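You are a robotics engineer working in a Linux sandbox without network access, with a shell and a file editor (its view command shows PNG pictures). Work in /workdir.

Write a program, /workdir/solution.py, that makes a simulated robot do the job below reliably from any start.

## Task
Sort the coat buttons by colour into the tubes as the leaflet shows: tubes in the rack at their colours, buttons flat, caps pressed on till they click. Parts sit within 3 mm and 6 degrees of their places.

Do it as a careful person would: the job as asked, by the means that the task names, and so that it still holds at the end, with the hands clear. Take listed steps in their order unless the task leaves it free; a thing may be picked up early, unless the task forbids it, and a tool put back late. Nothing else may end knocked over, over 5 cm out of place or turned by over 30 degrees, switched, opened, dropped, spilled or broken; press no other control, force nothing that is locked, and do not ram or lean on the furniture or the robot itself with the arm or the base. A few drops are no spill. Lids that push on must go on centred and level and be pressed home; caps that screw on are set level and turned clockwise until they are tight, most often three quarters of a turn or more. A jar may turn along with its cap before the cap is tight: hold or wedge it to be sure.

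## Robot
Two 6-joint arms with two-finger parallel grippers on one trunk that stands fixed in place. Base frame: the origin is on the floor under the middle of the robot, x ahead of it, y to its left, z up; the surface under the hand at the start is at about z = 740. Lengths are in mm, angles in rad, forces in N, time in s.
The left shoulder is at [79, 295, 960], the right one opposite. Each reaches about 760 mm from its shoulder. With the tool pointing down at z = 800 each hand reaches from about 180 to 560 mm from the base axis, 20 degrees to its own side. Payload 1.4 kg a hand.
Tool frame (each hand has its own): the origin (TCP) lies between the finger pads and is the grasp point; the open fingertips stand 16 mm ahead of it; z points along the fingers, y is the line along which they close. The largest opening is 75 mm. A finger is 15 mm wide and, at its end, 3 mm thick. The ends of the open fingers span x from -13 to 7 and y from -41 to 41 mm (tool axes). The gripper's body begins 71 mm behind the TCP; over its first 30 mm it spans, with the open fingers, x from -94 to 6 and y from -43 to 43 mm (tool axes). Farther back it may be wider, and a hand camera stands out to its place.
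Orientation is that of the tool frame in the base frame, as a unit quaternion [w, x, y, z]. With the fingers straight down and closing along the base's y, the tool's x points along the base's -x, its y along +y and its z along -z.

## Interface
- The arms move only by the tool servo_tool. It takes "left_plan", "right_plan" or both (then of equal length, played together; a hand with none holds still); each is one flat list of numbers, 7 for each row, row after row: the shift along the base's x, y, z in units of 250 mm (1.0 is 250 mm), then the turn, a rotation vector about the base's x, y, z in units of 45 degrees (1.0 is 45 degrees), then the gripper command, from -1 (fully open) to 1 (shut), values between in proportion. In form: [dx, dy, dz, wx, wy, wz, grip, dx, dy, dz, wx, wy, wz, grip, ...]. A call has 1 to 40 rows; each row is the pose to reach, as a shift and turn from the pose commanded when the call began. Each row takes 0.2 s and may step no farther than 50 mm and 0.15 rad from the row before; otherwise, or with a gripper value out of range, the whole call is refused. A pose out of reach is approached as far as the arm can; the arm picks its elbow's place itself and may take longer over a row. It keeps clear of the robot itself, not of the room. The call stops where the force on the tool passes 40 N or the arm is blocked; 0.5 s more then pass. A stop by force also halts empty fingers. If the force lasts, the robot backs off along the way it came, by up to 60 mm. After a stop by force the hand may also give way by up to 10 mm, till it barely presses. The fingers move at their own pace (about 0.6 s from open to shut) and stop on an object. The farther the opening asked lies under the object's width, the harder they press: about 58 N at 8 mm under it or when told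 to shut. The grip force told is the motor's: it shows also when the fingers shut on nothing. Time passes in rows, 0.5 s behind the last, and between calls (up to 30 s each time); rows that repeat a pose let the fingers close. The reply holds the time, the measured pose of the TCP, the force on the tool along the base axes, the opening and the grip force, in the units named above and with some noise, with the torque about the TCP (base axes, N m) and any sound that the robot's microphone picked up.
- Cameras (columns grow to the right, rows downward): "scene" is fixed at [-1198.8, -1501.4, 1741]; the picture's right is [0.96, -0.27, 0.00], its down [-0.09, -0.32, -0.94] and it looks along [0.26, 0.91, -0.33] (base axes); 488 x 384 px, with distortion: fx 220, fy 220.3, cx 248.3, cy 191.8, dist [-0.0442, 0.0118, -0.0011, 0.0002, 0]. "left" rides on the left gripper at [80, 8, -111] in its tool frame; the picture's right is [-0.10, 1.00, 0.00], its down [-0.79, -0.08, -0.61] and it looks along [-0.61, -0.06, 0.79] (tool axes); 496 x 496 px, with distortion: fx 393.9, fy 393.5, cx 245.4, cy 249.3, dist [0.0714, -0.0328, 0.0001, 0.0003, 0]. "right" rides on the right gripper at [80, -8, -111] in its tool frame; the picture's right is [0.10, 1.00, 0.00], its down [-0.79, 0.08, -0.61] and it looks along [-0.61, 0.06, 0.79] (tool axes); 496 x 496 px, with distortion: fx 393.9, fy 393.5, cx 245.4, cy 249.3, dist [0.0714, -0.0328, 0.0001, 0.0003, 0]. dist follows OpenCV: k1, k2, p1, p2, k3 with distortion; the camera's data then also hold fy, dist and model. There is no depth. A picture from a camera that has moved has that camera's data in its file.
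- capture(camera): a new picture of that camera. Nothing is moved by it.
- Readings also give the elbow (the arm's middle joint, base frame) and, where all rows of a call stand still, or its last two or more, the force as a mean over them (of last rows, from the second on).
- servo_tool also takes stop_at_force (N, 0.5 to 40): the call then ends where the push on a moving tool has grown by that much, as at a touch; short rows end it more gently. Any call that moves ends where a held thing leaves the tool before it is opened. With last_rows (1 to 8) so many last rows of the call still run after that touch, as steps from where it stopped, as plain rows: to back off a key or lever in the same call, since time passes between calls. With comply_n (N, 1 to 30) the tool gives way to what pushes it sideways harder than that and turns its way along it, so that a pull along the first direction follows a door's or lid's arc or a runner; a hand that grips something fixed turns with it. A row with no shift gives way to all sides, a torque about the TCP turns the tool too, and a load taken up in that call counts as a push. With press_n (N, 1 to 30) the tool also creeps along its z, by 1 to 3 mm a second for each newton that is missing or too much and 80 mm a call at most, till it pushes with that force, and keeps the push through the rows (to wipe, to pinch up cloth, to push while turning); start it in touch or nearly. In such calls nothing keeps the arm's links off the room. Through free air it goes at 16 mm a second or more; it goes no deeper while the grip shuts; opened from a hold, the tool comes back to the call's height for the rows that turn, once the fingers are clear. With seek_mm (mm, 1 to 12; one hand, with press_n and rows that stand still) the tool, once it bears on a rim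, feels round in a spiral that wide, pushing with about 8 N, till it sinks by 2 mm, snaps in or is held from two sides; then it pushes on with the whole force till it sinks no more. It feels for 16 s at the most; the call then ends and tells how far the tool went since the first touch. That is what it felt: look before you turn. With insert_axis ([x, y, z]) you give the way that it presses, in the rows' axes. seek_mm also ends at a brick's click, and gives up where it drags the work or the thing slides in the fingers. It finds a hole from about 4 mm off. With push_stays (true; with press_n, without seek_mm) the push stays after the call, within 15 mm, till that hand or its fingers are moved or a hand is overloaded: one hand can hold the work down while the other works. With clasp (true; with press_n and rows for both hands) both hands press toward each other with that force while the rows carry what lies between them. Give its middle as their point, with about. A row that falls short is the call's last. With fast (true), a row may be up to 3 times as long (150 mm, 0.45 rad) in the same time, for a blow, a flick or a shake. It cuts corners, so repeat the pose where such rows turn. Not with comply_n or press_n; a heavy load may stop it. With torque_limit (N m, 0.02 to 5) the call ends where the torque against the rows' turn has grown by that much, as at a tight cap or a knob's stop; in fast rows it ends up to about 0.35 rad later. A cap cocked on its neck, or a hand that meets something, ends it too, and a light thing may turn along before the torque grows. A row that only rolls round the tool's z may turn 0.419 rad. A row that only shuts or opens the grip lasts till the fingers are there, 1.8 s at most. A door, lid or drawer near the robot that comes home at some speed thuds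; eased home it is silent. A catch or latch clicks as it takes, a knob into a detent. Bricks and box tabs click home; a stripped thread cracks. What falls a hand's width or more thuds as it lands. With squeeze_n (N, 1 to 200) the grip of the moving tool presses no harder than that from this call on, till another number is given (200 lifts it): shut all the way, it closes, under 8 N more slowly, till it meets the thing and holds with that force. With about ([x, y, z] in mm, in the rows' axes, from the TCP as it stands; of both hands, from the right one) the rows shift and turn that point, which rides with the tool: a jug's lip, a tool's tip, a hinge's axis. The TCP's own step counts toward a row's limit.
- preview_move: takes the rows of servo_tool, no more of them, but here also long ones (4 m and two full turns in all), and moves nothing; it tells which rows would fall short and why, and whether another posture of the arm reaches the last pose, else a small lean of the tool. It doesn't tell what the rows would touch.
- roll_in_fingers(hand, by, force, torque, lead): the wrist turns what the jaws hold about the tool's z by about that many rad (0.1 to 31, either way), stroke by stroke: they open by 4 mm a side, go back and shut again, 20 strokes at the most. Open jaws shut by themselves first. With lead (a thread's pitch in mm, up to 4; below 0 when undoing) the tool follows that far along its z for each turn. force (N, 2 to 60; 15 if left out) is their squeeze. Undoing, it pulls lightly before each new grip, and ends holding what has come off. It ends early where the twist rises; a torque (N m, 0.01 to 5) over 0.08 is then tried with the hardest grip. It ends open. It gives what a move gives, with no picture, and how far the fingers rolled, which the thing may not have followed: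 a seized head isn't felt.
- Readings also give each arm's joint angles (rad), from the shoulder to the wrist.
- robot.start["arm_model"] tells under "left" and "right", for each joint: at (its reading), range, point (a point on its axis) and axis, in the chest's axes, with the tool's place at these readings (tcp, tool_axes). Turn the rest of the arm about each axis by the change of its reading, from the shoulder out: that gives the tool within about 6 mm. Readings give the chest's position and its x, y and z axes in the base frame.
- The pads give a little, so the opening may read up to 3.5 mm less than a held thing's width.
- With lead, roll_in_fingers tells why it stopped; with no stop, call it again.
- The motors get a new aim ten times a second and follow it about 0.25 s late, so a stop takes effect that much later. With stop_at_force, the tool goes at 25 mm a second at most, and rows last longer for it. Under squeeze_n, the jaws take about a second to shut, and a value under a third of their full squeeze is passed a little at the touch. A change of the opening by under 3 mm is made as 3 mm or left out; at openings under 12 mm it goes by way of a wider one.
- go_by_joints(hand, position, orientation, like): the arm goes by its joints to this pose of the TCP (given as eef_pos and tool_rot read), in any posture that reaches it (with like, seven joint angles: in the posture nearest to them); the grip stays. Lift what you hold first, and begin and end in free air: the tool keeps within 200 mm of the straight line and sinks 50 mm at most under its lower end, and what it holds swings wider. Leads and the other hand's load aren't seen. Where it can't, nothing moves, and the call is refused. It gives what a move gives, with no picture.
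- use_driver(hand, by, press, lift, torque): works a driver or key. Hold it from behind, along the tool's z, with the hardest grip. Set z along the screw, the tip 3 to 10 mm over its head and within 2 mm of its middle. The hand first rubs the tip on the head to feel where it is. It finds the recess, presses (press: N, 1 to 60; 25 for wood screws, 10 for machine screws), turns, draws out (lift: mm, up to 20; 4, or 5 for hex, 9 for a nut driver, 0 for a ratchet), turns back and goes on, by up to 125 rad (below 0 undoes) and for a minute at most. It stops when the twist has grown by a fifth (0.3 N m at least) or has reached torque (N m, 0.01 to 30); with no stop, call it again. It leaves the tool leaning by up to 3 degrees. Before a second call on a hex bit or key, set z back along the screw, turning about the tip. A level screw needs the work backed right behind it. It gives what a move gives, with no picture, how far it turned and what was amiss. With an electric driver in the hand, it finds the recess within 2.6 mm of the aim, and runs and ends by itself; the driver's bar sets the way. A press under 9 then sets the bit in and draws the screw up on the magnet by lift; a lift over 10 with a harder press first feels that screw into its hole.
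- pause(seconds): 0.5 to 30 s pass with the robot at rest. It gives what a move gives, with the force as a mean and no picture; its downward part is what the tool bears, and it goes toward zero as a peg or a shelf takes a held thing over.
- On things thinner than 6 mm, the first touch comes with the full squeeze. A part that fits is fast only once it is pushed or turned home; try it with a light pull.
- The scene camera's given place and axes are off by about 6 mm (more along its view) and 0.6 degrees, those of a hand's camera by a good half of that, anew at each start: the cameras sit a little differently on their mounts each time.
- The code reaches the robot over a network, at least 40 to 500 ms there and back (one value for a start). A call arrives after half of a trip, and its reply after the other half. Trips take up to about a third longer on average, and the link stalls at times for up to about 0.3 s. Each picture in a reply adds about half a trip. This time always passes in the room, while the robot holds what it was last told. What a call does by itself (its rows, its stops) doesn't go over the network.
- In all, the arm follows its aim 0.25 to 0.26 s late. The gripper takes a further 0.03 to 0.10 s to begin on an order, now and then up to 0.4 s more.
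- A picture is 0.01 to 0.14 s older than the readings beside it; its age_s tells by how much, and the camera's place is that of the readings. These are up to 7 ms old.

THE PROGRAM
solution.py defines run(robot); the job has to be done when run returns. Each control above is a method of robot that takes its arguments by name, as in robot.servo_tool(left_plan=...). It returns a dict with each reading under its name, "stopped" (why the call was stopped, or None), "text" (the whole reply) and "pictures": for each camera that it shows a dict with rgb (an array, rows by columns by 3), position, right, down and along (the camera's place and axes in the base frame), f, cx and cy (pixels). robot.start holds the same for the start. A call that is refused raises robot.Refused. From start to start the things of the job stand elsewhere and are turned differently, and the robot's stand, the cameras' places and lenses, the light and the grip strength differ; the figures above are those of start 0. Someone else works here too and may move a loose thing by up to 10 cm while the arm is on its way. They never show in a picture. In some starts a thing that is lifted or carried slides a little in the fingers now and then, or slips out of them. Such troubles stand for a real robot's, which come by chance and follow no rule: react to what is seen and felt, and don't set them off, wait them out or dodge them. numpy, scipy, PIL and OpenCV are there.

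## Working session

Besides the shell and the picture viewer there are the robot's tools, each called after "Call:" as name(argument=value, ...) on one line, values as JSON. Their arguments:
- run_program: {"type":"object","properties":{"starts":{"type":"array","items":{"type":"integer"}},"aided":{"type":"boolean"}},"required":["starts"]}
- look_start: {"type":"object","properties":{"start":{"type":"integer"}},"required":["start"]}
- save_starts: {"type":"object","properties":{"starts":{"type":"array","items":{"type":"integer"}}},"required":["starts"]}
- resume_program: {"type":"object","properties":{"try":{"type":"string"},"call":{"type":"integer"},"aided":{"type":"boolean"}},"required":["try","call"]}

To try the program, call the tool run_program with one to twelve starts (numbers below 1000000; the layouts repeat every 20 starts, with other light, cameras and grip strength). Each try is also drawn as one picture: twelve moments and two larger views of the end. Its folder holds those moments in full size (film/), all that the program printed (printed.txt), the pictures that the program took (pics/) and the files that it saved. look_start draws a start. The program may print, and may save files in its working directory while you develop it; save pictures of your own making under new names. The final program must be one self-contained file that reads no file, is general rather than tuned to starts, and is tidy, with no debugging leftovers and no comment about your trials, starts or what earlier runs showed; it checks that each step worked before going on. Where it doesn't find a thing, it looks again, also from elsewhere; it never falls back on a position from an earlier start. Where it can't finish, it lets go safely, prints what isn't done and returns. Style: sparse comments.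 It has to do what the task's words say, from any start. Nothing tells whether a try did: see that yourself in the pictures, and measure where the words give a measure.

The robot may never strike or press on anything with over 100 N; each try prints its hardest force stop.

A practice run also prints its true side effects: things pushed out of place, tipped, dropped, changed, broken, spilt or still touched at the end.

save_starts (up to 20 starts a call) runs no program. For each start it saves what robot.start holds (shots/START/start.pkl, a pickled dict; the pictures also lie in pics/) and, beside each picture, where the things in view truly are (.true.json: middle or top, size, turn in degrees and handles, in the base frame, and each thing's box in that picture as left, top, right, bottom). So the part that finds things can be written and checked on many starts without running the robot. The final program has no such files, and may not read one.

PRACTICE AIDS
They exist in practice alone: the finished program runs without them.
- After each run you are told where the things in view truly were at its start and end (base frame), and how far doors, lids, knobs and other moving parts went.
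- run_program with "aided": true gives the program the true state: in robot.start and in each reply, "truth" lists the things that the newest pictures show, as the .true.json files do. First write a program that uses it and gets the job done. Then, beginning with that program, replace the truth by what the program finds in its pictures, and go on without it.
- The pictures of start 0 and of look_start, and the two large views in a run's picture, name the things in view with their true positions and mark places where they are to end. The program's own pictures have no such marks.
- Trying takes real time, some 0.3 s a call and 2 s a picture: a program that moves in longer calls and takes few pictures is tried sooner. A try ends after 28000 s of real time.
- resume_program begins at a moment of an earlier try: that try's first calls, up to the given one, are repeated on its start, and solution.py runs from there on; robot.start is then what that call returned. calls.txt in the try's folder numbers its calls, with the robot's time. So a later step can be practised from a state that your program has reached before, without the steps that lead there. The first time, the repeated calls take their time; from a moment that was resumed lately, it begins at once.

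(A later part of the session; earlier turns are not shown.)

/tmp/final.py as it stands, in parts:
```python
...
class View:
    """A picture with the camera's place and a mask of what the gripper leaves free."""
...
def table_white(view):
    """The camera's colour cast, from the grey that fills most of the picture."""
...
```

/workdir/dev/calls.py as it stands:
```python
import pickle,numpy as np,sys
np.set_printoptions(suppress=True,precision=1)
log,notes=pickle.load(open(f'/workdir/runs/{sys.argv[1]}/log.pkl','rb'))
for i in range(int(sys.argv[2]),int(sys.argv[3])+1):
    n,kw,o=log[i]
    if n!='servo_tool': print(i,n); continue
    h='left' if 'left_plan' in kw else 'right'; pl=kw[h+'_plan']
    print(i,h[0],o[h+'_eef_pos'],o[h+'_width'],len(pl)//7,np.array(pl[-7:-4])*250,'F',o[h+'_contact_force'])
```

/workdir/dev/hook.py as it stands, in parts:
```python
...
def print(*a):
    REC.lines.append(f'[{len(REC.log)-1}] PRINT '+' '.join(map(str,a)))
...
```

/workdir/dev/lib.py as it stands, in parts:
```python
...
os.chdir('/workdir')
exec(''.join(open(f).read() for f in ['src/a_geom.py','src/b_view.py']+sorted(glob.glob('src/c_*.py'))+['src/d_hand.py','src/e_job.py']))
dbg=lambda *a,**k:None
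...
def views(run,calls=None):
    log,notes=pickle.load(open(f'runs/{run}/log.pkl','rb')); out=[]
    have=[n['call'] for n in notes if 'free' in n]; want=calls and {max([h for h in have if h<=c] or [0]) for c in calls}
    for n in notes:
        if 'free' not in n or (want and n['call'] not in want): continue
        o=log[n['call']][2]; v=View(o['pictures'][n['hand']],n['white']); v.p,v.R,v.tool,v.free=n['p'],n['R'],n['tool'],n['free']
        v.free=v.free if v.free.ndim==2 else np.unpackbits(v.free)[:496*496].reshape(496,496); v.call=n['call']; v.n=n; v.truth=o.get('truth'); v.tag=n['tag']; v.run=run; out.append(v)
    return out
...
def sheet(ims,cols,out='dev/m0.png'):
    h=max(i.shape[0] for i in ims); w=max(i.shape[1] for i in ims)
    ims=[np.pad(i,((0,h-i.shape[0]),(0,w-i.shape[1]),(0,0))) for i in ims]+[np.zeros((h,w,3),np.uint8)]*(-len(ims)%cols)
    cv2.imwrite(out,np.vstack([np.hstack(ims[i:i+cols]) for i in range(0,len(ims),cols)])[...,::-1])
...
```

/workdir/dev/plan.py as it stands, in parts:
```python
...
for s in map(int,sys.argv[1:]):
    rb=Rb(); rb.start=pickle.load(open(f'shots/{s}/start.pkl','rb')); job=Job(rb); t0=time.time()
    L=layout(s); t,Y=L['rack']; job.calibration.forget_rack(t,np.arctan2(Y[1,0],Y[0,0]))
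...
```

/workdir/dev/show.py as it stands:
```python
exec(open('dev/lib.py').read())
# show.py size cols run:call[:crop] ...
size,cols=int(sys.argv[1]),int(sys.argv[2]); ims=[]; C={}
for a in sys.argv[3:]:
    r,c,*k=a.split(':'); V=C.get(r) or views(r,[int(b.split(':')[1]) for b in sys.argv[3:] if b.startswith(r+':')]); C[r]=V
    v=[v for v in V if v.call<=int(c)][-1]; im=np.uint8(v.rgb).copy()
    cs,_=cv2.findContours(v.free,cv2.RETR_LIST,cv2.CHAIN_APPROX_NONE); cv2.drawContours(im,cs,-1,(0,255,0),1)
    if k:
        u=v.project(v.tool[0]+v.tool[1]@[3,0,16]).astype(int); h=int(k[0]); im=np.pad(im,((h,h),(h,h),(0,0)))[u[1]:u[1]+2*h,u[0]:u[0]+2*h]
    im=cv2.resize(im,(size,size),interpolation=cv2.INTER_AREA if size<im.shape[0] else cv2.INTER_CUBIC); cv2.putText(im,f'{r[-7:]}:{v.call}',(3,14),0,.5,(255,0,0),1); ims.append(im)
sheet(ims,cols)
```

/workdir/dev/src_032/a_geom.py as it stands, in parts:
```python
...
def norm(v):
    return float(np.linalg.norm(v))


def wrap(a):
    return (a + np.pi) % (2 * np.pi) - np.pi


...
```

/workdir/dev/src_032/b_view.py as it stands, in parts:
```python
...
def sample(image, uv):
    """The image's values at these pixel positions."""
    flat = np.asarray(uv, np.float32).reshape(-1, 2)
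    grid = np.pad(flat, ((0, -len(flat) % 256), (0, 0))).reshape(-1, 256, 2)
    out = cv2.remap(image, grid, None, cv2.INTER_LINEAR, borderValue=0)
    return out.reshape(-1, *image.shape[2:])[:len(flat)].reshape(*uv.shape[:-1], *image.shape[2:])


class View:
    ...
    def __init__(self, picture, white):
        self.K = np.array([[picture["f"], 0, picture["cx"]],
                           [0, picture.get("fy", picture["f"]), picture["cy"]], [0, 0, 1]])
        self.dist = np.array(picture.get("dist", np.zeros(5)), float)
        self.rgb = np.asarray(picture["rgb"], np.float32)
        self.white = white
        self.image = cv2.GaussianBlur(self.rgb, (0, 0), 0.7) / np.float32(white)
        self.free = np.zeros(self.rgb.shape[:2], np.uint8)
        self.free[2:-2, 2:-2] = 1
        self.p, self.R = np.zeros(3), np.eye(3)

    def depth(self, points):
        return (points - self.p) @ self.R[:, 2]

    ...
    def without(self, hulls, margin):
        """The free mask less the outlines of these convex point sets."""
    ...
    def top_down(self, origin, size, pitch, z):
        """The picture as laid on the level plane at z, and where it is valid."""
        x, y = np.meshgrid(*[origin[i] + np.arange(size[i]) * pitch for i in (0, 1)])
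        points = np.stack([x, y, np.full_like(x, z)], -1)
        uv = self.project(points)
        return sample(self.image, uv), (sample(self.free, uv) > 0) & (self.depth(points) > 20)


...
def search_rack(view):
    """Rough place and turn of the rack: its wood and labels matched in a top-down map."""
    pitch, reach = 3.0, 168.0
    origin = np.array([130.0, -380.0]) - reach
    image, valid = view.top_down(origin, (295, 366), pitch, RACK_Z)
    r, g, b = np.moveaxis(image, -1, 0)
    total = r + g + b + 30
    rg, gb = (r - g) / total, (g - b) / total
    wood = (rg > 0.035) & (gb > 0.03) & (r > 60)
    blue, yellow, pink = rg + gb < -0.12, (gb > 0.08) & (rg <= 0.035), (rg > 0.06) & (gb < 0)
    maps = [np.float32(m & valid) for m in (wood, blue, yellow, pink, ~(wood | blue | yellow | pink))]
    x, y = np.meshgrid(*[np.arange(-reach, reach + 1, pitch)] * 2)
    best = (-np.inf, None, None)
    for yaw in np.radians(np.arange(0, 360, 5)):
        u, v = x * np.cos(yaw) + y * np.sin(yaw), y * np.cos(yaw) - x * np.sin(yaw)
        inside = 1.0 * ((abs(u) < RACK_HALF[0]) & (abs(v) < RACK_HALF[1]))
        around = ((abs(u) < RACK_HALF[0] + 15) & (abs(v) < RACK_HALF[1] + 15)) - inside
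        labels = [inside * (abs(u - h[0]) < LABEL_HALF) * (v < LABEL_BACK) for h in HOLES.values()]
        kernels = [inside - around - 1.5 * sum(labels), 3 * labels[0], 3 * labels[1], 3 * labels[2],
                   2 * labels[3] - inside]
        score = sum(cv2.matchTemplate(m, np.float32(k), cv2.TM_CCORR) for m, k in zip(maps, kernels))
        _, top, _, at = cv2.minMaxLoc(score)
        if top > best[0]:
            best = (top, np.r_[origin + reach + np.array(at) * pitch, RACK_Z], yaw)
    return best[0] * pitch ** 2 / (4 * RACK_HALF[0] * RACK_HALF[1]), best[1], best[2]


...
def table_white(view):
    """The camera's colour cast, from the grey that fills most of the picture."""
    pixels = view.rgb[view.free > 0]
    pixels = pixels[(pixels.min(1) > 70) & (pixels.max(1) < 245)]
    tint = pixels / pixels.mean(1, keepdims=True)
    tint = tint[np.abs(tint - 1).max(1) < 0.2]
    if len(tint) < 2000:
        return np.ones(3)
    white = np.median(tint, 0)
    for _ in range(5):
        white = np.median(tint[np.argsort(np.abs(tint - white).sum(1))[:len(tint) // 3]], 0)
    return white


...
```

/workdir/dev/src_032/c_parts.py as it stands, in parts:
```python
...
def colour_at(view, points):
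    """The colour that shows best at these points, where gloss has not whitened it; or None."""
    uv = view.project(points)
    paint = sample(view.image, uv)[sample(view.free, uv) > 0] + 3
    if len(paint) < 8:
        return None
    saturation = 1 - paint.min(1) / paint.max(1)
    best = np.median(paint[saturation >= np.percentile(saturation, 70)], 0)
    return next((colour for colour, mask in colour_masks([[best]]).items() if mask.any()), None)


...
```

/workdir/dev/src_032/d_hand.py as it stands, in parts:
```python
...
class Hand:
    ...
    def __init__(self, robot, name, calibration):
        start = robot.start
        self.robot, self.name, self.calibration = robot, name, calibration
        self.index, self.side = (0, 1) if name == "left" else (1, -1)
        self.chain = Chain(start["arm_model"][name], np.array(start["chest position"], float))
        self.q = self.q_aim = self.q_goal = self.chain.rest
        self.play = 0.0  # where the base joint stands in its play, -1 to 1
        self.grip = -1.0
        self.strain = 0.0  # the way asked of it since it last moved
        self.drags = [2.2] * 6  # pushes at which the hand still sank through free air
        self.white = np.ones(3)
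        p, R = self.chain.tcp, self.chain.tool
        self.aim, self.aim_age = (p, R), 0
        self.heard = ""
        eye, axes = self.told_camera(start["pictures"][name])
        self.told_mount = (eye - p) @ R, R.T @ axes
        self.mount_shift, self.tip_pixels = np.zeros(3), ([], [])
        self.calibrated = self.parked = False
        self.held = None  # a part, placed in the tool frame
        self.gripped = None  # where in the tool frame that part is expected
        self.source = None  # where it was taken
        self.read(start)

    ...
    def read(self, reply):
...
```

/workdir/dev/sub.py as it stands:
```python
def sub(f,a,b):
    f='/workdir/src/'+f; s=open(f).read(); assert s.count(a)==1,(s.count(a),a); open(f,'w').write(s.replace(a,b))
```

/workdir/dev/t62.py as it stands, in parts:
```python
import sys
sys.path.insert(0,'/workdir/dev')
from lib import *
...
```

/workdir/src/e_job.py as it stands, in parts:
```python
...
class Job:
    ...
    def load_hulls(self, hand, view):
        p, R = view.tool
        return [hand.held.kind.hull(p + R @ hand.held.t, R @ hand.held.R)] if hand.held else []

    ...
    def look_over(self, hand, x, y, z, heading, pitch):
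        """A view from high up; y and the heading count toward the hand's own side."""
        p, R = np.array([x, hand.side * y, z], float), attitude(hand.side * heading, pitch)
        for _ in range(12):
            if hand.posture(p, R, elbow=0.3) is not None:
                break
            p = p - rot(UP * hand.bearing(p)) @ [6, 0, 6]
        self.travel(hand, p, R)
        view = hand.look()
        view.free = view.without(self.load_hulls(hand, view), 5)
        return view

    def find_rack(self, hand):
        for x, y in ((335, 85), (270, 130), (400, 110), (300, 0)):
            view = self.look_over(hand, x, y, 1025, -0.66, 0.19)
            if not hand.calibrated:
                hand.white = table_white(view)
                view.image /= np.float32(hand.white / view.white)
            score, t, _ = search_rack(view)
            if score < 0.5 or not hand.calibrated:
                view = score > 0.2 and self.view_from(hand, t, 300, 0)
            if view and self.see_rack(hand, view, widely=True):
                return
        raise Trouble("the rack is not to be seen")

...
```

```bash
cd /workdir && cat > dev/light.py <<'EOF'
import sys,os
sys.path.insert(0,'/workdir/dev')
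from lib import *
rows=[]
for s in sorted(int(d) for d in os.listdir('shots') if d.isdigit()):
    st=pickle.load(open(f'shots/{s}/start.pkl','rb'))
    for h in('left','right'):
        im=np.asarray(st['pictures'][h]['rgb'],float); top=im[:190]
        g=top.mean(2); flat=cv2.GaussianBlur(g,(0,0),2)
        noise=np.median(np.abs(g-cv2.medianBlur(np.uint8(g),3)))
        v=View(st['pictures'][h],np.ones(3)); w=table_white(v)
        lap=np.percentile(np.hypot(*np.gradient(g)),99.5)/np.median(g)
        rows.append((s,h,np.percentile(g,70),(top.max(2)>=252).mean(),np.std(g-flat)if 0 else np.mean(np.abs(g-flat)[np.hypot(*np.gradient(flat))<0.5]),lap,*w))
A=np.array([r[2:] for r in rows]); print('p70,clip,noise,sharp,white'); print(np.percentile(A,[0,2,10,50,90,98,100],axis=0))
def top(k,sign,n=6): return [rows[i] for i in np.argsort(sign*A[:,k])[:n]]
ims=[]
for name,k,sign in(('clip',1,-1),('dark',0,1),('noise',2,-1),('blur',3,1)):
    T=top(k,sign); print(name,[(r[0],r[1],round(r[2+k],2)) for r in T])
    for r in T:
        im=np.uint8(pickle.load(open(f'shots/{r[0]}/start.pkl','rb'))['pictures'][r[1]]['rgb']).copy(); cv2.putText(im,f'{r[0]} {r[1]}',(5,30),0,1,(255,0,0),2); ims.append(cv2.resize(im,(260,260),interpolation=cv2.INTER_AREA))
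print('42',[r for r in rows if r[0]==42])
for k in (4,6):
    print('white',k,[(r[0],r[1],np.round(r[6:],2)) for r in top(k,1,2)+top(k,-1,2)])
sheet(ims,6)
EOF
python3 dev/light.py
```

```text
p70,clip,noise,sharp,white
[[ 76.33   0.     0.52   0.12   0.82   0.97   0.92]
 [ 97.95   0.     0.57   0.17   0.9    0.99   0.97]
 [118.9    0.     0.67   0.2    0.92   0.99   1.  ]
 [173.67   0.01   0.99   0.3    0.96   1.     1.04]
 [202.37   0.06   1.58   0.45   0.99   1.02   1.08]
 [216.69   0.16   1.83   0.55   1.03   1.03   1.11]
 [248.     0.43   1.88   0.59   1.06   1.03   1.17]]
clip [(163, 'right', np.float64(0.43)), (100, 'right', np.float64(0.34)), (42, 'right', np.float64(0.33)), (124, 'left', np.float64(0.2)), (122, 'left', np.float64(0.16)), (152, 'left', np.float64(0.15))]
dark [(2, 'left', np.float64(76.33)), (170, 'left', np.float64(84.33)), (123, 'left', np.float64(94.33)), (110, 'left', np.float64(95.33)), (120, 'left', np.float64(98.0)), (157, 'left', np.float64(99.33))]
noise [(166, 'left', np.float64(1.88)), (10, 'left', np.float64(1.87)), (121, 'left', np.float64(1.85)), (126, 'left', np.float64(1.83)), (177, 'left', np.float64(1.83)), (170, 'left', np.float64(1.8))]
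blur [(126, 'right', np.float64(0.12)), (106, 'right', np.float64(0.12)), (164, 'right', np.float64(0.17)), (154, 'right', np.float64(0.17)), (116, 'right', np.float64(0.17)), (105, 'right', np.float64(0.17))]
42 [(42, 'left', np.float64(110.33333333333333), np.float64(0.0), np.float64(1.0538907606953904), np.float64(0.44207038175053387), np.float32(0.96666664), np.float32(1.0062991), np.float32(1.0272)), (42, 'right', np.float64(248.0), np.float64(0.3256897283531409), np.float64(1.2546751654257449), np.float64(0.2575988052967802), np.float32(0.9784483), np.float32(0.99277455), np.float32(1.0285714))]
white 4 [(100, 'right', array([0.82, 1.01, 1.17], dtype=float32)), (167, 'left', array([0.87, 1.  , 1.13], dtype=float32)), (158, 'left', array([1.06, 1.01, 0.92], dtype=float32)), (12, 'right', array([1.06, 0.97, 0.97], dtype=float32))]
white 6 [(158, 'left', array([1.06, 1.01, 0.92], dtype=float32)), (11, 'left', array([1.04, 1.03, 0.92], dtype=float32)), (100, 'right', array([0.82, 1.01, 1.17], dtype=float32)), (167, 'left', array([0.87, 1.  , 1.13], dtype=float32))]
```

View /workdir/dev/m0.png

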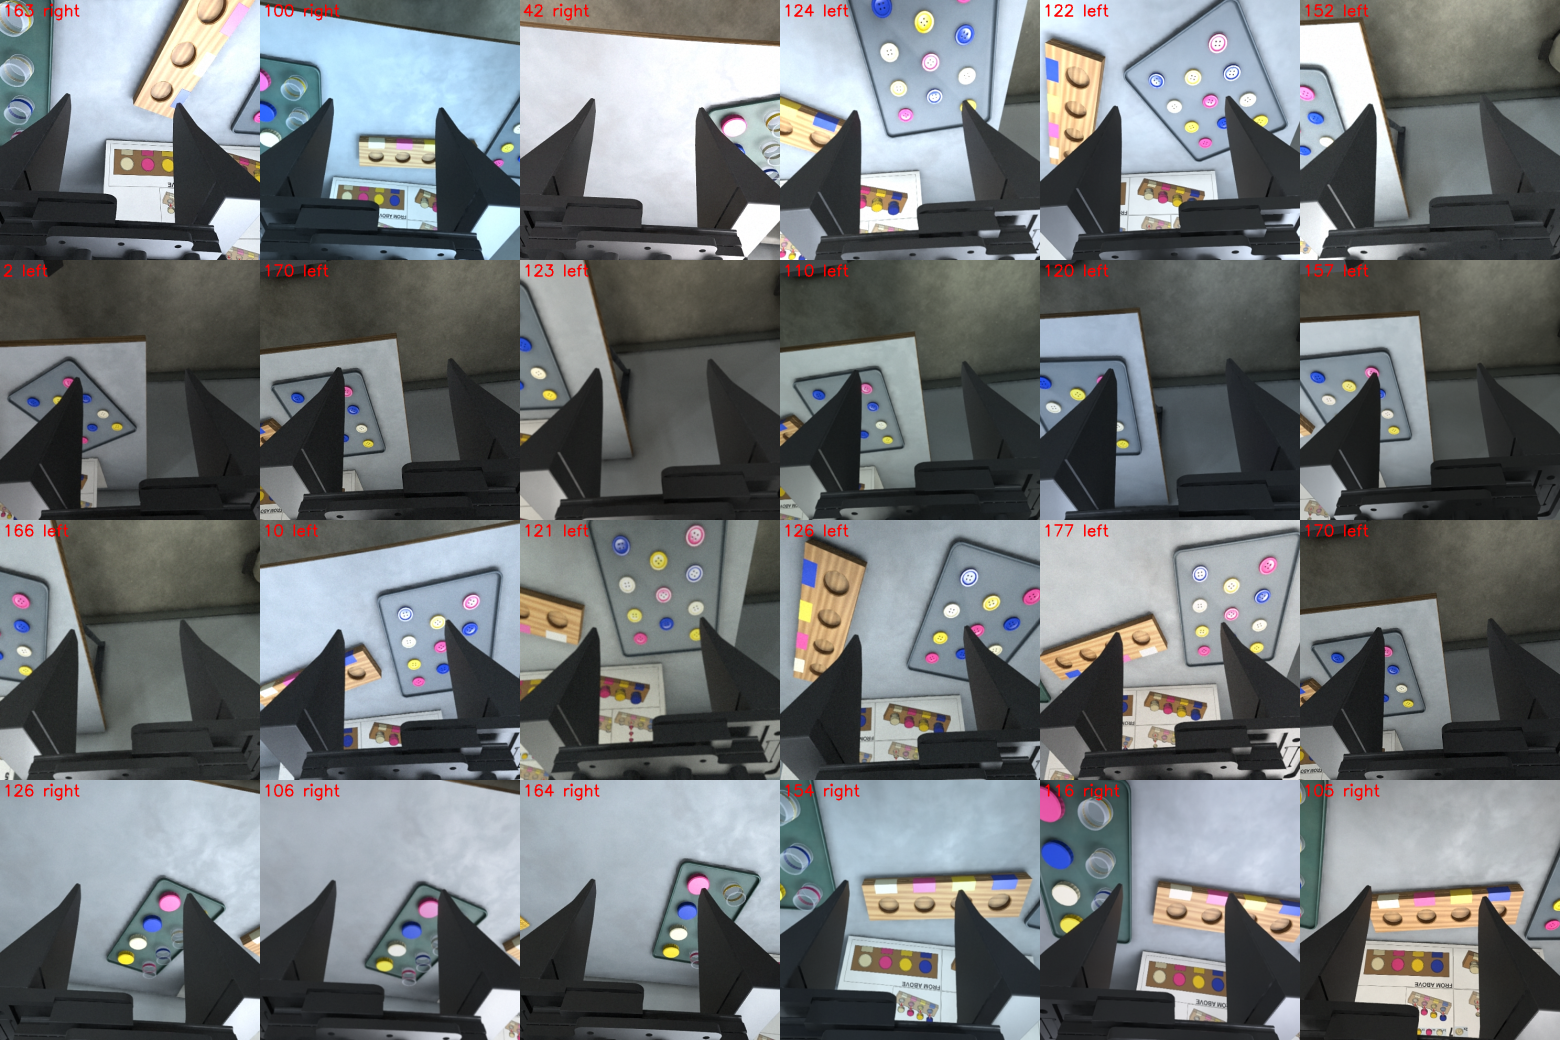

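```bash
cd /workdir && python3 - <<'EOF'
import sys; sys.path.insert(0,'/workdir/dev')
from sub import sub
sub('b_view.py','''        self.white = white
        self.image = cv2.GaussianBlur(self.rgb, (0, 0), 0.7) / np.float32(white)
        self.free''','''        self.balance(white)
        self.free''')
sub('b_view.py','''    def depth(self, points):''','''    def balance(self, white):
        """Take out the colour cast. For judging colours, overexposed white is kept white."""
        self.image = cv2.GaussianBlur(self.rgb, (0, 0), 0.7) / np.float32(white)
        self.glare = float(252 / max(white))
        self.paint = np.minimum(self.image, self.glare)

    def depth(self, points):''')
sub('b_view.py','return sample(self.image, uv), (sample','return sample(self.paint, uv), (sample')
sub('b_view.py','''    wood = (rg > 0.035) & (gb > 0.03) & (r > 60)
    blue, yellow, pink = rg + gb < -0.12, (gb > 0.08) & (rg <= 0.035), (rg > 0.06) & (gb < 0)
''','''    glaring = image.max(2) > view.glare - 3
    wood = ((rg > 0.035) | glaring) & (gb > 0.03) & (r > 60)
    blue, yellow = rg + gb < -0.12 + 0.08 * glaring, (gb > 0.08) & (rg <= 0.035)
    pink = (rg > 0.06 - 0.04 * glaring) & (gb < 0)
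''')
sub('b_view.py','tint = tint[np.abs(tint - 1).max(1) < 0.2]','tint = tint[np.abs(tint - 1).max(1) < 0.25]')
sub('c_parts.py','paint = sample(view.image, uv)[sample','paint = sample(view.paint, uv)[sample')
sub('d_hand.py','''        self.white = np.ones(3)
''','''        self.white, self.tints = np.ones(3), []
''')
sub('e_job.py','''        view.free = view.without(self.load_hulls(hand, view), 5)
        return view
''','''        view.free = view.without(self.load_hulls(hand, view), 5)
        if not hand.calibrated:
            hand.tints.append(table_white(view))
            hand.white = np.median(hand.tints, 0)
            view.balance(hand.white)
        return view
''')
sub('e_job.py','''            if not hand.calibrated:
                hand.white = table_white(view)
                view.image /= np.float32(hand.white / view.white)
''','')
EOF
cat > dev/t63.py <<'EOF'
import sys,os
sys.path.insert(0,'/workdir/dev')
from lib import *
import importlib.util
old={}
exec(open('dev/src_032/a_geom.py').read()+open('dev/src_032/b_view.py').read(),old)
def both(v,pic,white):
    o=old['View'](pic,white); o.p,o.R,o.free=v.p,v.R,v.free
    return old['search_rack'](o),search_rack(v)
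def err(r,t,yaw): return norm((r[1]-t)[:2])<45 and abs(wrap(r[2]-yaw))<0.3
res=[]
for run in ['034_start42','034_start40','034_start41','034_start46','034_start50','034_start53','034_start57','034_start58','033_start45']:
    log,notes=pickle.load(open(f'runs/{run}/log.pkl','rb'))
    rack=[t for t in log[0][2]['truth'] if 'rack' in t['name']][0]
    for v in views(run,list(range(1,48))):
        if v.call>48: continue
        pic=log[v.call][2]['pictures'][v.n['hand']]; w=table_white(v); v.balance(w)
        a,b=both(v,pic,w); t=np.array(rack['centre'],float); yaw=np.radians(rack['yaw'])
        res.append((run[4:],v.call,v.n['hand'][0],round(a[0],2),err(a,t,yaw),round(b[0],2),err(b,t,yaw)))
for r in res:
    if r[0]=='start42' or r[4]!=r[6] or abs(r[3]-r[5])>0.12: print(*r)
for k in (3,5): print('wrong max',sorted([r[k] for r in res if not r[k+1]])[-5:],'right',np.percentile([r[k] for r in res if r[k+1]],[5,25,50,75]),sum(r[k+1] for r in res),len(res))
EOF
python3 dev/t63.py
```

```text
start42 3 l 0.06 True 0.06 True
start42 5 l 0.52 True 0.51 True
start42 7 l 0.86 True 0.86 True
start42 9 l 0.88 True 0.88 True
start42 11 l 0.71 True 0.87 True
start42 13 l 0.78 True 0.78 True
start42 15 l 0.84 True 0.83 True
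start42 17 l 0.69 True 0.69 True
start42 19 l 0.74 True 0.74 True
start42 22 l 0.64 True 0.63 True
start42 26 r 0.06 False 0.05 False
start42 28 r 0.04 False 0.19 True
start42 30 r 0.02 False 0.02 False
start42 32 r 0.07 False 0.12 False
start42 34 r 0.02 False 0.02 False
start42 36 r 0.06 False 0.35 True
start42 38 r 0.08 False 0.56 True
start42 40 r 0.1 False 0.57 True
start42 42 r 0.04 False 0.64 True
start42 44 r 0.02 False 0.27 True
start42 46 r 0.08 False 0.23 True
start40 46 r 0.61 True 0.88 True
wrong max [0.2, 0.21, 0.22, 0.32, 0.32] right [0.19 0.45 0.7  0.82] 147 189
wrong max [0.2, 0.21, 0.22, 0.32, 0.32] right [0.19 0.43 0.69 0.83] 154 189
```

```bash
cd /workdir && grep -E "count|TRUTH.*button" runs/034_start58/dbg.txt | tail -11 | cut -c1-170; echo; sed -n '/^\[4[3-9][0-9]\]/,/^\[540\]/p' runs/034_start57/dbg.txt | grep -vE "rack n" | cut -c1-170 | head -60; sed -n '/^\[9[6-9][0-9]\]/,/^\[997\]/p' runs/034_start57/dbg.txt | cut -c1-170 | tail -14
```

```text
[911]   TRUTH tube 464 -111 771 t0; button 464 -111 759 t0; button 464 -113 765 t0; button 465 -112 771 t0
[959]   count 1 [-0.0 -0.1] attempt 0
[959]   TRUTH tube 414 -154 771 t0; button 412 -149 770 t75
[962]   count 1 [-0.0 -2.0] attempt 1
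[962]   TRUTH tube 414 -154 771 t0; button 412 -149 770 t75
[965]   count 1 [-0.0  3.9] attempt 2
[965]   TRUTH tube 414 -154 771 t0; button 412 -149 770 t75
[969]   count 1 [ 0.0 -2.1] attempt 3
[969]   TRUTH tube 414 -154 771 t0; button 412 -149 770 t75
[1023]   count 2 [-1.0 46.2] attempt 0
[1023]   TRUTH tube 414 -154 771 t0; button 415 -155 765 t0; button 414 -154 759 t0

[432]     sink 7.1 0.9 0.6 0.9 5.0 5.5 4.7 4.3 1.4 2.3 1.2 1.0 -1.1 -0.9 -1.5 -1.5 -1.3 | xy [ 1.3 -0.2] worst [1.6 0.9] N 3.3
[434]   held [-0.2  0.0  0.0]
[434]   aim off [-0.3  1.3 -0.7]
[437]   count 2 [-0.5 33.3] attempt 0
[437]   TRUTH tube 532 -38 771 t0; button 533 -38 759 t0; button 533 -38 765 t0
[439] pick blue button left pitch 28 swing 0.0
[442]   see blue button blue [ 3.4 -0.4  0.0] z 744.0
[446]   see blue button blue [-0.1 -1.0  0.0] z 744.0
[454]     sink 7.5 5.8 3.7 2.8 0.0 -0.4 -0.7 -0.4 | xy [ 1.8 -0.4] worst [1.8 0.7] N 3.4
[454]   floor -0.4
[455]   see blue button blue [-1.2 -0.3  0.0] z 743.6
[459]   grip miss [ 0.4 -0.6  3.2] width 0.0
[461] PRINT Trouble: the fingers did not get hold of the blue button
[463] pick blue button left pitch 28 swing 0.6
[468]   see blue button blue [11.1  1.8  0.0] z 744.0
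[473]   see blue button blue [-0.9 -0.1  0.0] z 744.0
[481]     sink 8.8 6.5 4.1 1.3 -0.3 -0.3 -0.3 -0.6 | xy [ 1.5 -0.2] worst [1.5 1.0] N 3.6
[481]   floor -0.6
[482]   see blue button blue [2.5 0.7 0.0] z 743.4
[489]   grip miss [-1.5  0.8 -1.0] width 25.9
[490]   lies x -3.3 z -0.8 clearance 0.9
[491] STOP stopped in row 5 (left hand): the held thing left the tool; the commanded pose is now the measured one
[491] OUT []
[491] SLIP at [419.5 384.4 847.7]
[495]   count 3 [28.7 -0.1] attempt 1
[495]   TRUTH tube 532 -38 771 t0; button 533 -38 759 t0; button 533 -38 765 t0
[495] PRINT Trouble: the blue button slipped out of the fingers
[501] loose pib2 537 281, crb2 427 272, pib2 452 333, yeb2 485 277, yeb3 394 328, pib3 366 385, crb3 481 391, yeb3 539 395, blb3 450 375
[503] pick blue button left pitch 28 swing 0.3
[506]   see blue button blue [-2.0  1.8 -0.0] z 743.9
[510]   see blue button blue [-0.0 -0.0 -0.0] z 743.9
[524]     sink 8.4 6.5 4.1 0.9 2.1 1.9 2.2 2.2 0.1 -0.3 -0.8 -0.9 -1.0 -1.2 | xy [ 0.7 -0.4] worst [2.1 0.8] N 3.6
[524]   floor -1.3
[525]   see blue button blue [2.3 0.5 0.0] z 742.7
[528]   grip miss [-1.5 -0.3  0.5] width 26.2
[529]   lies x -2.4 z 0.4 clearance 2.4
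[531]   grip miss [-0.9 -0.2  0.6] width 26.2
[532]   lies x -2.4 z 0.5 clearance 2.5
[534]   grip miss [ 1.4 -0.2  2.6] width 0.0
[536] PRINT Trouble: the fingers did not get hold of the blue button
[538] pick blue button left pitch 28 swing 0.9
[542]   see blue button blue [12.2  5.4 -0.0] z 743.1
[546]   see blue button blue [-0.6  1.0 -0.0] z 743.1
[554]     sink 7.3 5.9 4.2 3.0 0.5 0.2 -0.0 0.1 | xy [ 1.0 -0.4] worst [1.4 0.4] N 3.7
[554]   floor 0.1
[555]   see blue button blue [-0.0 -1.0 -0.0] z 743.2
[560]   grip miss [ 0.6 -0.6  0.4] width 26.6
[561]   lies x -1.1 z -0.4 clearance 2.3
[567]   held [ 0.0 -0.2  0.0]
[567]   aim off [-5.1  1.1 20.1]
[570]   held [-0.3 -0.2 -0.0]
[570]   aim off [-0.2 -0.5  9.1]
[584]     sink 9.1 3.3 3.0 2.7 3.5 1.7 0.9 0.4 0.3 -0.2 -0.7 -0.8 -1.1 -1.2 -1.2 | xy [ 1.1 -0.2] worst [1.4 0.6] N 2.9
[586]   held [-0.0 -0.2 -0.0]
[586]   aim off [ 1.0 -0.4 -1.2]
[589]   count 3 [-1.4 33.2] attempt 0
[589]   TRUTH tube 532 -38 771 t0; button 532 -38 771 t180; button 533 -38 759 t0; button 534 -38 765 t0
[591] pick yellow button left pitch 16 swing 0.0
[594]   see yellow button yellow [-1.9  1.3  0.0] z 743.8
[598]   see yellow button yellow [ 0.1 -0.5  0.0] z 743.8
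[1303]   wide [-0.0 -0.2 -0.0] tilt [ 0.5  0.2 -0.0] share 0.81 n 86 94
[1303]   tube [-0.3 -0.0 -0.0] tilt [-0.1 -0.2] share 0.39 seen 0.18
[1303]   aim off [ 0.6  0.5 -7.8]
[1306] press cream left pitch 9
[1309]   cap [0.1 0.3 0.8] tilt [-0.3  0.2] share 0.87
[1320]     sink 7.8 7.1 4.9 1.5 -0.1 -1.9 -1.9 -2.3 -2.1 | xy [ 1.3 -0.1] worst [1.4 0.2] N 4.5
[1321]     8 -0.8 -0.1 -0.8 F [-4.8  0.4  5.8]
[1322]     10 -0.7 -0.2 -1.1 F [-0.8  0.2  8.6]
[1323]     12 -0.7 -0.4 -1.9 F [-1.5  0.7 10.2]
[1324]     14 -0.8 -0.4 -2.2 F [ 0.2  0.6 12.9]
[1325]     16 -1.4 -0.5 -2.4 F [-2.0  0.7 14.2]
[1326] HEARD heard: snap
[1326]     18 -1.8 -0.6 -3.7 F [-3.2  0.6 15.2]
[1330] PRINT Done.
```

```bash
cd /workdir && cat > dev/t64.py <<'EOF'
import sys,re
sys.path.insert(0,'/workdir/dev')
from lib import *
rows=[]
for d in sorted(glob.glob('/workdir/runs/03[34]_start*')):
    run=d.split('/')[-1]
    log,notes=pickle.load(open(f'runs/{run}/log.pkl','rb'))
    paths={n['call']:n['path'] for n in notes if n['tag']=='path' and n['name']=='down'}
    kind=None
    for l in open(d+'/dbg.txt'):
        m=re.search(r'pick \w+ (\w+) (\w+) pitch (-?\d+)',l)
        if m: kind,hand,pitch=m[1],m[2],int(m[3])
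        m=re.match(r'\[(\d+)\]   grip miss \[(.*)\] width ([\d.]+)',l)
        if m and kind=='button':
            c=int(m[1]); P=np.array(paths[c-1]); after=[float(a) for a in m[2].split()]
            rows.append((run[4:],c,pitch,P[:,1],after,float(m[3])))
D=np.array([(r[4][2]-r[3][-1],r[3][-1]-r[3][-2] if len(r[3])>1 else 0) for r in rows])
print(len(D),'creep pct',np.percentile(D[:,0],[0,2,10,50,90,98,100]))
for r,d in zip(rows,D):
    if abs(d[0])>0.7 or r[5]<26: print(*r[:3],r[3][-5:],r[4],r[5])
EOF
python3 dev/t64.py; python3 dev/calls.py 034_start57 455 460 | cut -c1-250;  sed -n '/^\[9[1-5][0-9]\]/,/^\[959\]/p' runs/034_start58/dbg.txt | cut -c1-170 | head -22; python3 dev/show.py 400 4 034_start58:956:90 034_start58:959:90 034_start58:962:90 034_start58:965:90
```

```text
192 creep pct [-1.85 -0.79 -0.22  0.13  1.08  2.35  3.98]
start33 756 21 [-1.5   6.4   1.08  0.28] [1.8, -0.3, 0.4] 0.0
start33 1088 0 [-1.95 -0.06] [-0.3, -0.3, 0.7] 26.3
start38 912 28 [-1.56 -0.24] [0.9, -0.0, 1.7] 26.5
start38 1124 25 [-1.68  0.19] [0.2, -0.1, 2.8] 11.0
start39 495 18 [-1.43 -1.43 -1.3  -0.92 -0.51] [0.1, 0.6, 0.6] 26.7
start39 736 25 [-1.86 -1.56 -1.67  0.04] [0.4, -1.1, 1.3] 26.1
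start45 288 0 [-1.93 -1.43 -1.33  0.69] [1.2, -0.4, 1.4] 26.3
start45 332 0 [-2.3  -1.39 -0.59] [0.6, -0.3, 0.2] 26.6
start45 472 5 [-1.84 -1.64 -1.43 -1.33 -0.33] [-0.5, -0.3, 1.0] 26.3
start45 523 14 [-1.16 -1.06 -0.96 -0.76  0.03] [0.5, 0.2, 0.9] 26.6
start52 684 23 [-1.87 -0.61] [0.4, -0.7, 0.3] 26.5
start52 794 11 [-2.14 -1.67 -1.4   0.11] [3.1, -0.1, 1.0] 26.5
start56 498 0 [-2.15 -1.76 -0.73 -0.71  0.18] [1.3, 0.4, 1.3] 26.6
start56 549 0 [-1.74 -1.69 -0.82 -0.91  0.24] [2.1, -0.1, 2.0] 26.6
start56 600 0 [-1.94 -1.02  0.05] [1.9, -0.1, 1.4] 26.6
start56 645 0 [-2.2  -1.26 -0.44] [0.9, 0.1, 0.3] 26.6
start56 691 0 [-1.89 -0.88 -0.78  1.11  0.55] [1.5, 0.7, 1.3] 26.6
start40 301 9 [1.14 2.71 2.21 0.35] [-1.6, 0.0, -1.5] 26.7
start41 281 0 [-1.56 -0.21] [1.5, -0.1, 0.7] 26.4
start41 391 0 [-1.79 -1.36 -0.97 -0.89 -0.49] [2.5, 0.2, 1.8] 26.6
start41 444 0 [-1.43  2.55  1.14  0.87  0.03] [-2.0, -0.1, -1.5] 26.8
start41 587 0 [-1.8  -1.37 -0.95 -0.52] [-0.8, 0.2, 0.2] 26.8
start41 736 0 [-1.57  0.56] [0.6, 0.3, 1.6] 26.8
start46 368 0 [-1.53  1.1   1.59  0.28] [-1.9, -0.1, -0.7] 26.7
start46 559 21 [-2.01 -0.39] [1.4, -0.5, 0.5] 26.7
start46 563 21 [ 0.47 -0.25] [-1.5, 0.2, -1.0] 26.7
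start46 667 21 [-1.81  0.22] [3.2, 0.5, 4.2] 0.0
start46 819 0 [-1.85  0.58] [1.1, -0.1, 1.5] 26.4
start50 456 7 [-1.07 -0.77 -0.92 -0.69] [-2.0, -0.3, 0.2] 26.6
start50 756 23 [-1.01  0.58] [4.6, -0.6, 4.4] 7.7
start50 784 23 [-0.94 -0.69] [-0.4, -0.4, 0.7] 26.2
start50 1025 5 [-1.64 -1.37 -0.58 -0.59 -0.48] [1.9, 0.2, 0.6] 26.6
start53 438 23 [-0.07 -0.5 ] [-1.2, -0.4, 1.1] 26.5
start53 444 23 [ 1.1   2.02  2.2  -0.01] [2.7, -0.6, 0.7] 26.5
start53 648 21 [-1.82 -1.31 -1.08 -0.08] [2.1, 0.3, 0.7] 26.7
start57 459 28 [-2.01 -1.79 -0.51] [0.4, -0.6, 3.2] 0.0
start57 489 28 [-1.25  2.51  1.34  1.13 -0.27] [-1.5, 0.8, -1.0] 25.9
start57 534 28 [0.63] [1.4, -0.2, 2.6] 0.0
start57 560 28 [-1.87 -1.56 -0.95 -0.66] [0.6, -0.6, 0.4] 26.6
start57 612 16 [-1.89  0.09] [0.9, -0.8, 1.0] 26.6
start57 735 16 [-1.34  3.03  1.79  0.34] [-0.6, 0.4, -0.7] 26.6
start57 842 9 [-1.78  0.31] [1.9, 0.1, 1.4] 26.2
start57 995 5 [1.98 1.79 1.25 0.81 0.6 ] [0.6, 0.2, 0.5] 0.0
start58 447 30 [-0.37  0.58] [-0.1, -0.0, 1.7] 26.2
start58 663 28 [-0.82  0.62] [0.1, -0.4, 1.9] 26.2
start58 819 25 [-0.89  1.43 -0.56] [0.9, 0.3, 0.5] 26.6
start58 882 25 [-1.33 -0.56] [0.7, 0.3, 0.8] 26.6
455 capture
456 l [409.7, 388.5, 761.5] 40.3 1 [4.6 1.2 8.1] F [-1.7, 0.4, 0.1]
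457 l [407.5, 388.5, 761.7] 40.3 1 [-1.8 -0.4  5.2] F [0.0, -0.4, -1.9]
458 l [406.6, 389.2, 763.0] 40.3 1 [-2.1 -0.3  1.1] F [2.5, -0.5, -1.9]
459 l [406.9, 388.2, 766.7] 0.0 6 [0. 0. 0.] F [1.6, 0.5, -0.4]
460 l [406.9, 387.9, 766.6] 40.0 3 [0. 0. 0.] F [0.7, 0.5, -0.4]
[911]   count 3 [-0.4 39.4] attempt 0
[911]   TRUTH tube 464 -111 771 t0; button 464 -111 759 t0; button 464 -113 765 t0; button 465 -112 771 t0
[914] pick cream button right pitch 18 swing 0.0
[917]   see cream button cream [ 3.9 -1.1  0.0] z 743.9
[921]     down n 5 low -4.6 end [ 0.6 -0.5 -1.4] maxN 2.2
[922]   see cream button cream [0.5 0.2 0.0] z 743.9
[933]     sink 8.3 8.3 8.2 6.5 4.2 2.8 2.1 1.9 1.9 1.6 1.2 | xy [-0.3  0.3] worst [0.0 0.0] N 3.6
[933]   floor 1.2
[934]   see cream button cream [-2.9 -2.6  0.0] z 745.1
[938]   grip miss [-2.1 -0.4 -0.5] width 26.9
[939]   lies x -5.3 z -0.2 clearance 1.4
[944]   held [-0.4  0.3  0.0]
[944]   aim off [-0.2  2.1 26.8]
[947]   held [ 0.1 -0.0  0.0]
[947]   aim off [-0.3 -0.4  8.7]
[954]     sink 8.7 6.4 4.4 2.4 0.1 -0.7 -1.0 -1.5 | xy [ 1.1 -0.4] worst [1.1 0.6] N 3.6
[956]   held [-0.3  0.3  0.0]
[956]   aim off [ 0.9  0.1 -0.9]
[959]   count 1 [-0.0 -0.1] attempt 0
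[959]   TRUTH tube 414 -154 771 t0; button 412 -149 770 t75
[962]   count 1 [-0.0 -2.0] attempt 1
[962]   TRUTH tube 414 -154 771 t0; button 412 -149 770 t75
```

View /workdir/dev/m0.png

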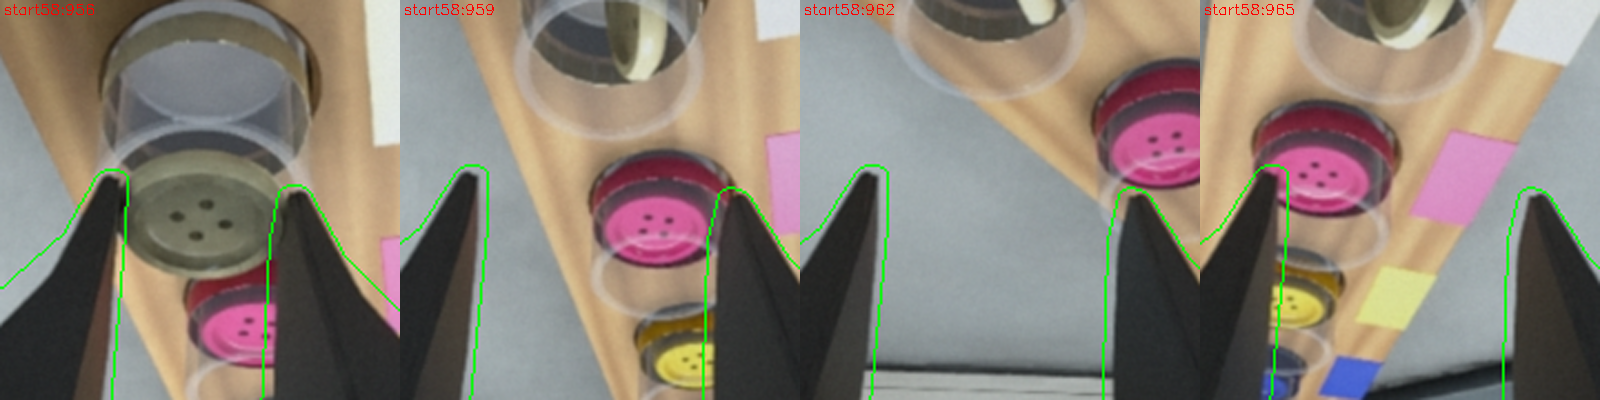

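```bash
cd /workdir && python3 - <<'EOF'
import glob,re
n=0
for f in sorted(glob.glob('runs/0[123]*_start*/dbg.txt')):
    L=[l.strip() for l in open(f) if 'TRUTH' in l and 'button' in l]
    seq=[]
    for l in L:
        s=l.split('TRUTH')[1]
        if not seq or s.count('button')!=seq[-1].count('button') or s[:10]!=seq[-1][:10]: seq.append(s)
    n+=len(seq)
    for i,s in enumerate(seq):
        if any(10<int(t)<170 for t in re.findall(r'button [-\d ]+ t(\d+)',s)):
            print(f.split('/')[1],s,'  ==>',seq[i+1] if i+1<len(seq) else None)
print(n)
EOF
```

```text
018_start10  tube 614 -21 775 t18; button 616 -20 763 t18   ==>  tube 614 -21 777 t36; button 620 -19 767 t36; button 616 -20 772 t36
018_start10  tube 614 -21 777 t36; button 620 -19 767 t36; button 616 -20 772 t36   ==>  tube 545 165 771 t0; button 546 164 765 t0; button 546 166 759 t0; button 544 166 771 t0
025_start33  tube 415 -15 771 t0; button 419 -20 770 t82   ==>  tube 415 -15 771 t0; button 412 -12 770 t107; button 419 -19 770 t82
025_start33  tube 415 -15 771 t0; button 412 -12 770 t107; button 419 -19 770 t82   ==>  tube 415 -16 771 t0; button 412 -12 770 t107; button 419 -20 770 t83; button 416 -15 787 t2
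025_start33  tube 415 -16 771 t0; button 412 -12 770 t107; button 419 -20 770 t83; button 416 -15 787 t2   ==>  tube 367 28 771 t0; button 366 29 759 t0
026_start27  tube 419 141 771 t0; button 421 137 770 t104   ==>  tube 419 141 771 t0; button 417 146 770 t95; button 422 138 770 t102
026_start27  tube 419 141 771 t0; button 417 146 770 t95; button 422 138 770 t102   ==> None
034_start58  tube 414 -154 771 t0; button 412 -149 770 t75   ==>  tube 414 -154 771 t0; button 415 -155 765 t0; button 414 -154 759 t0
596
```

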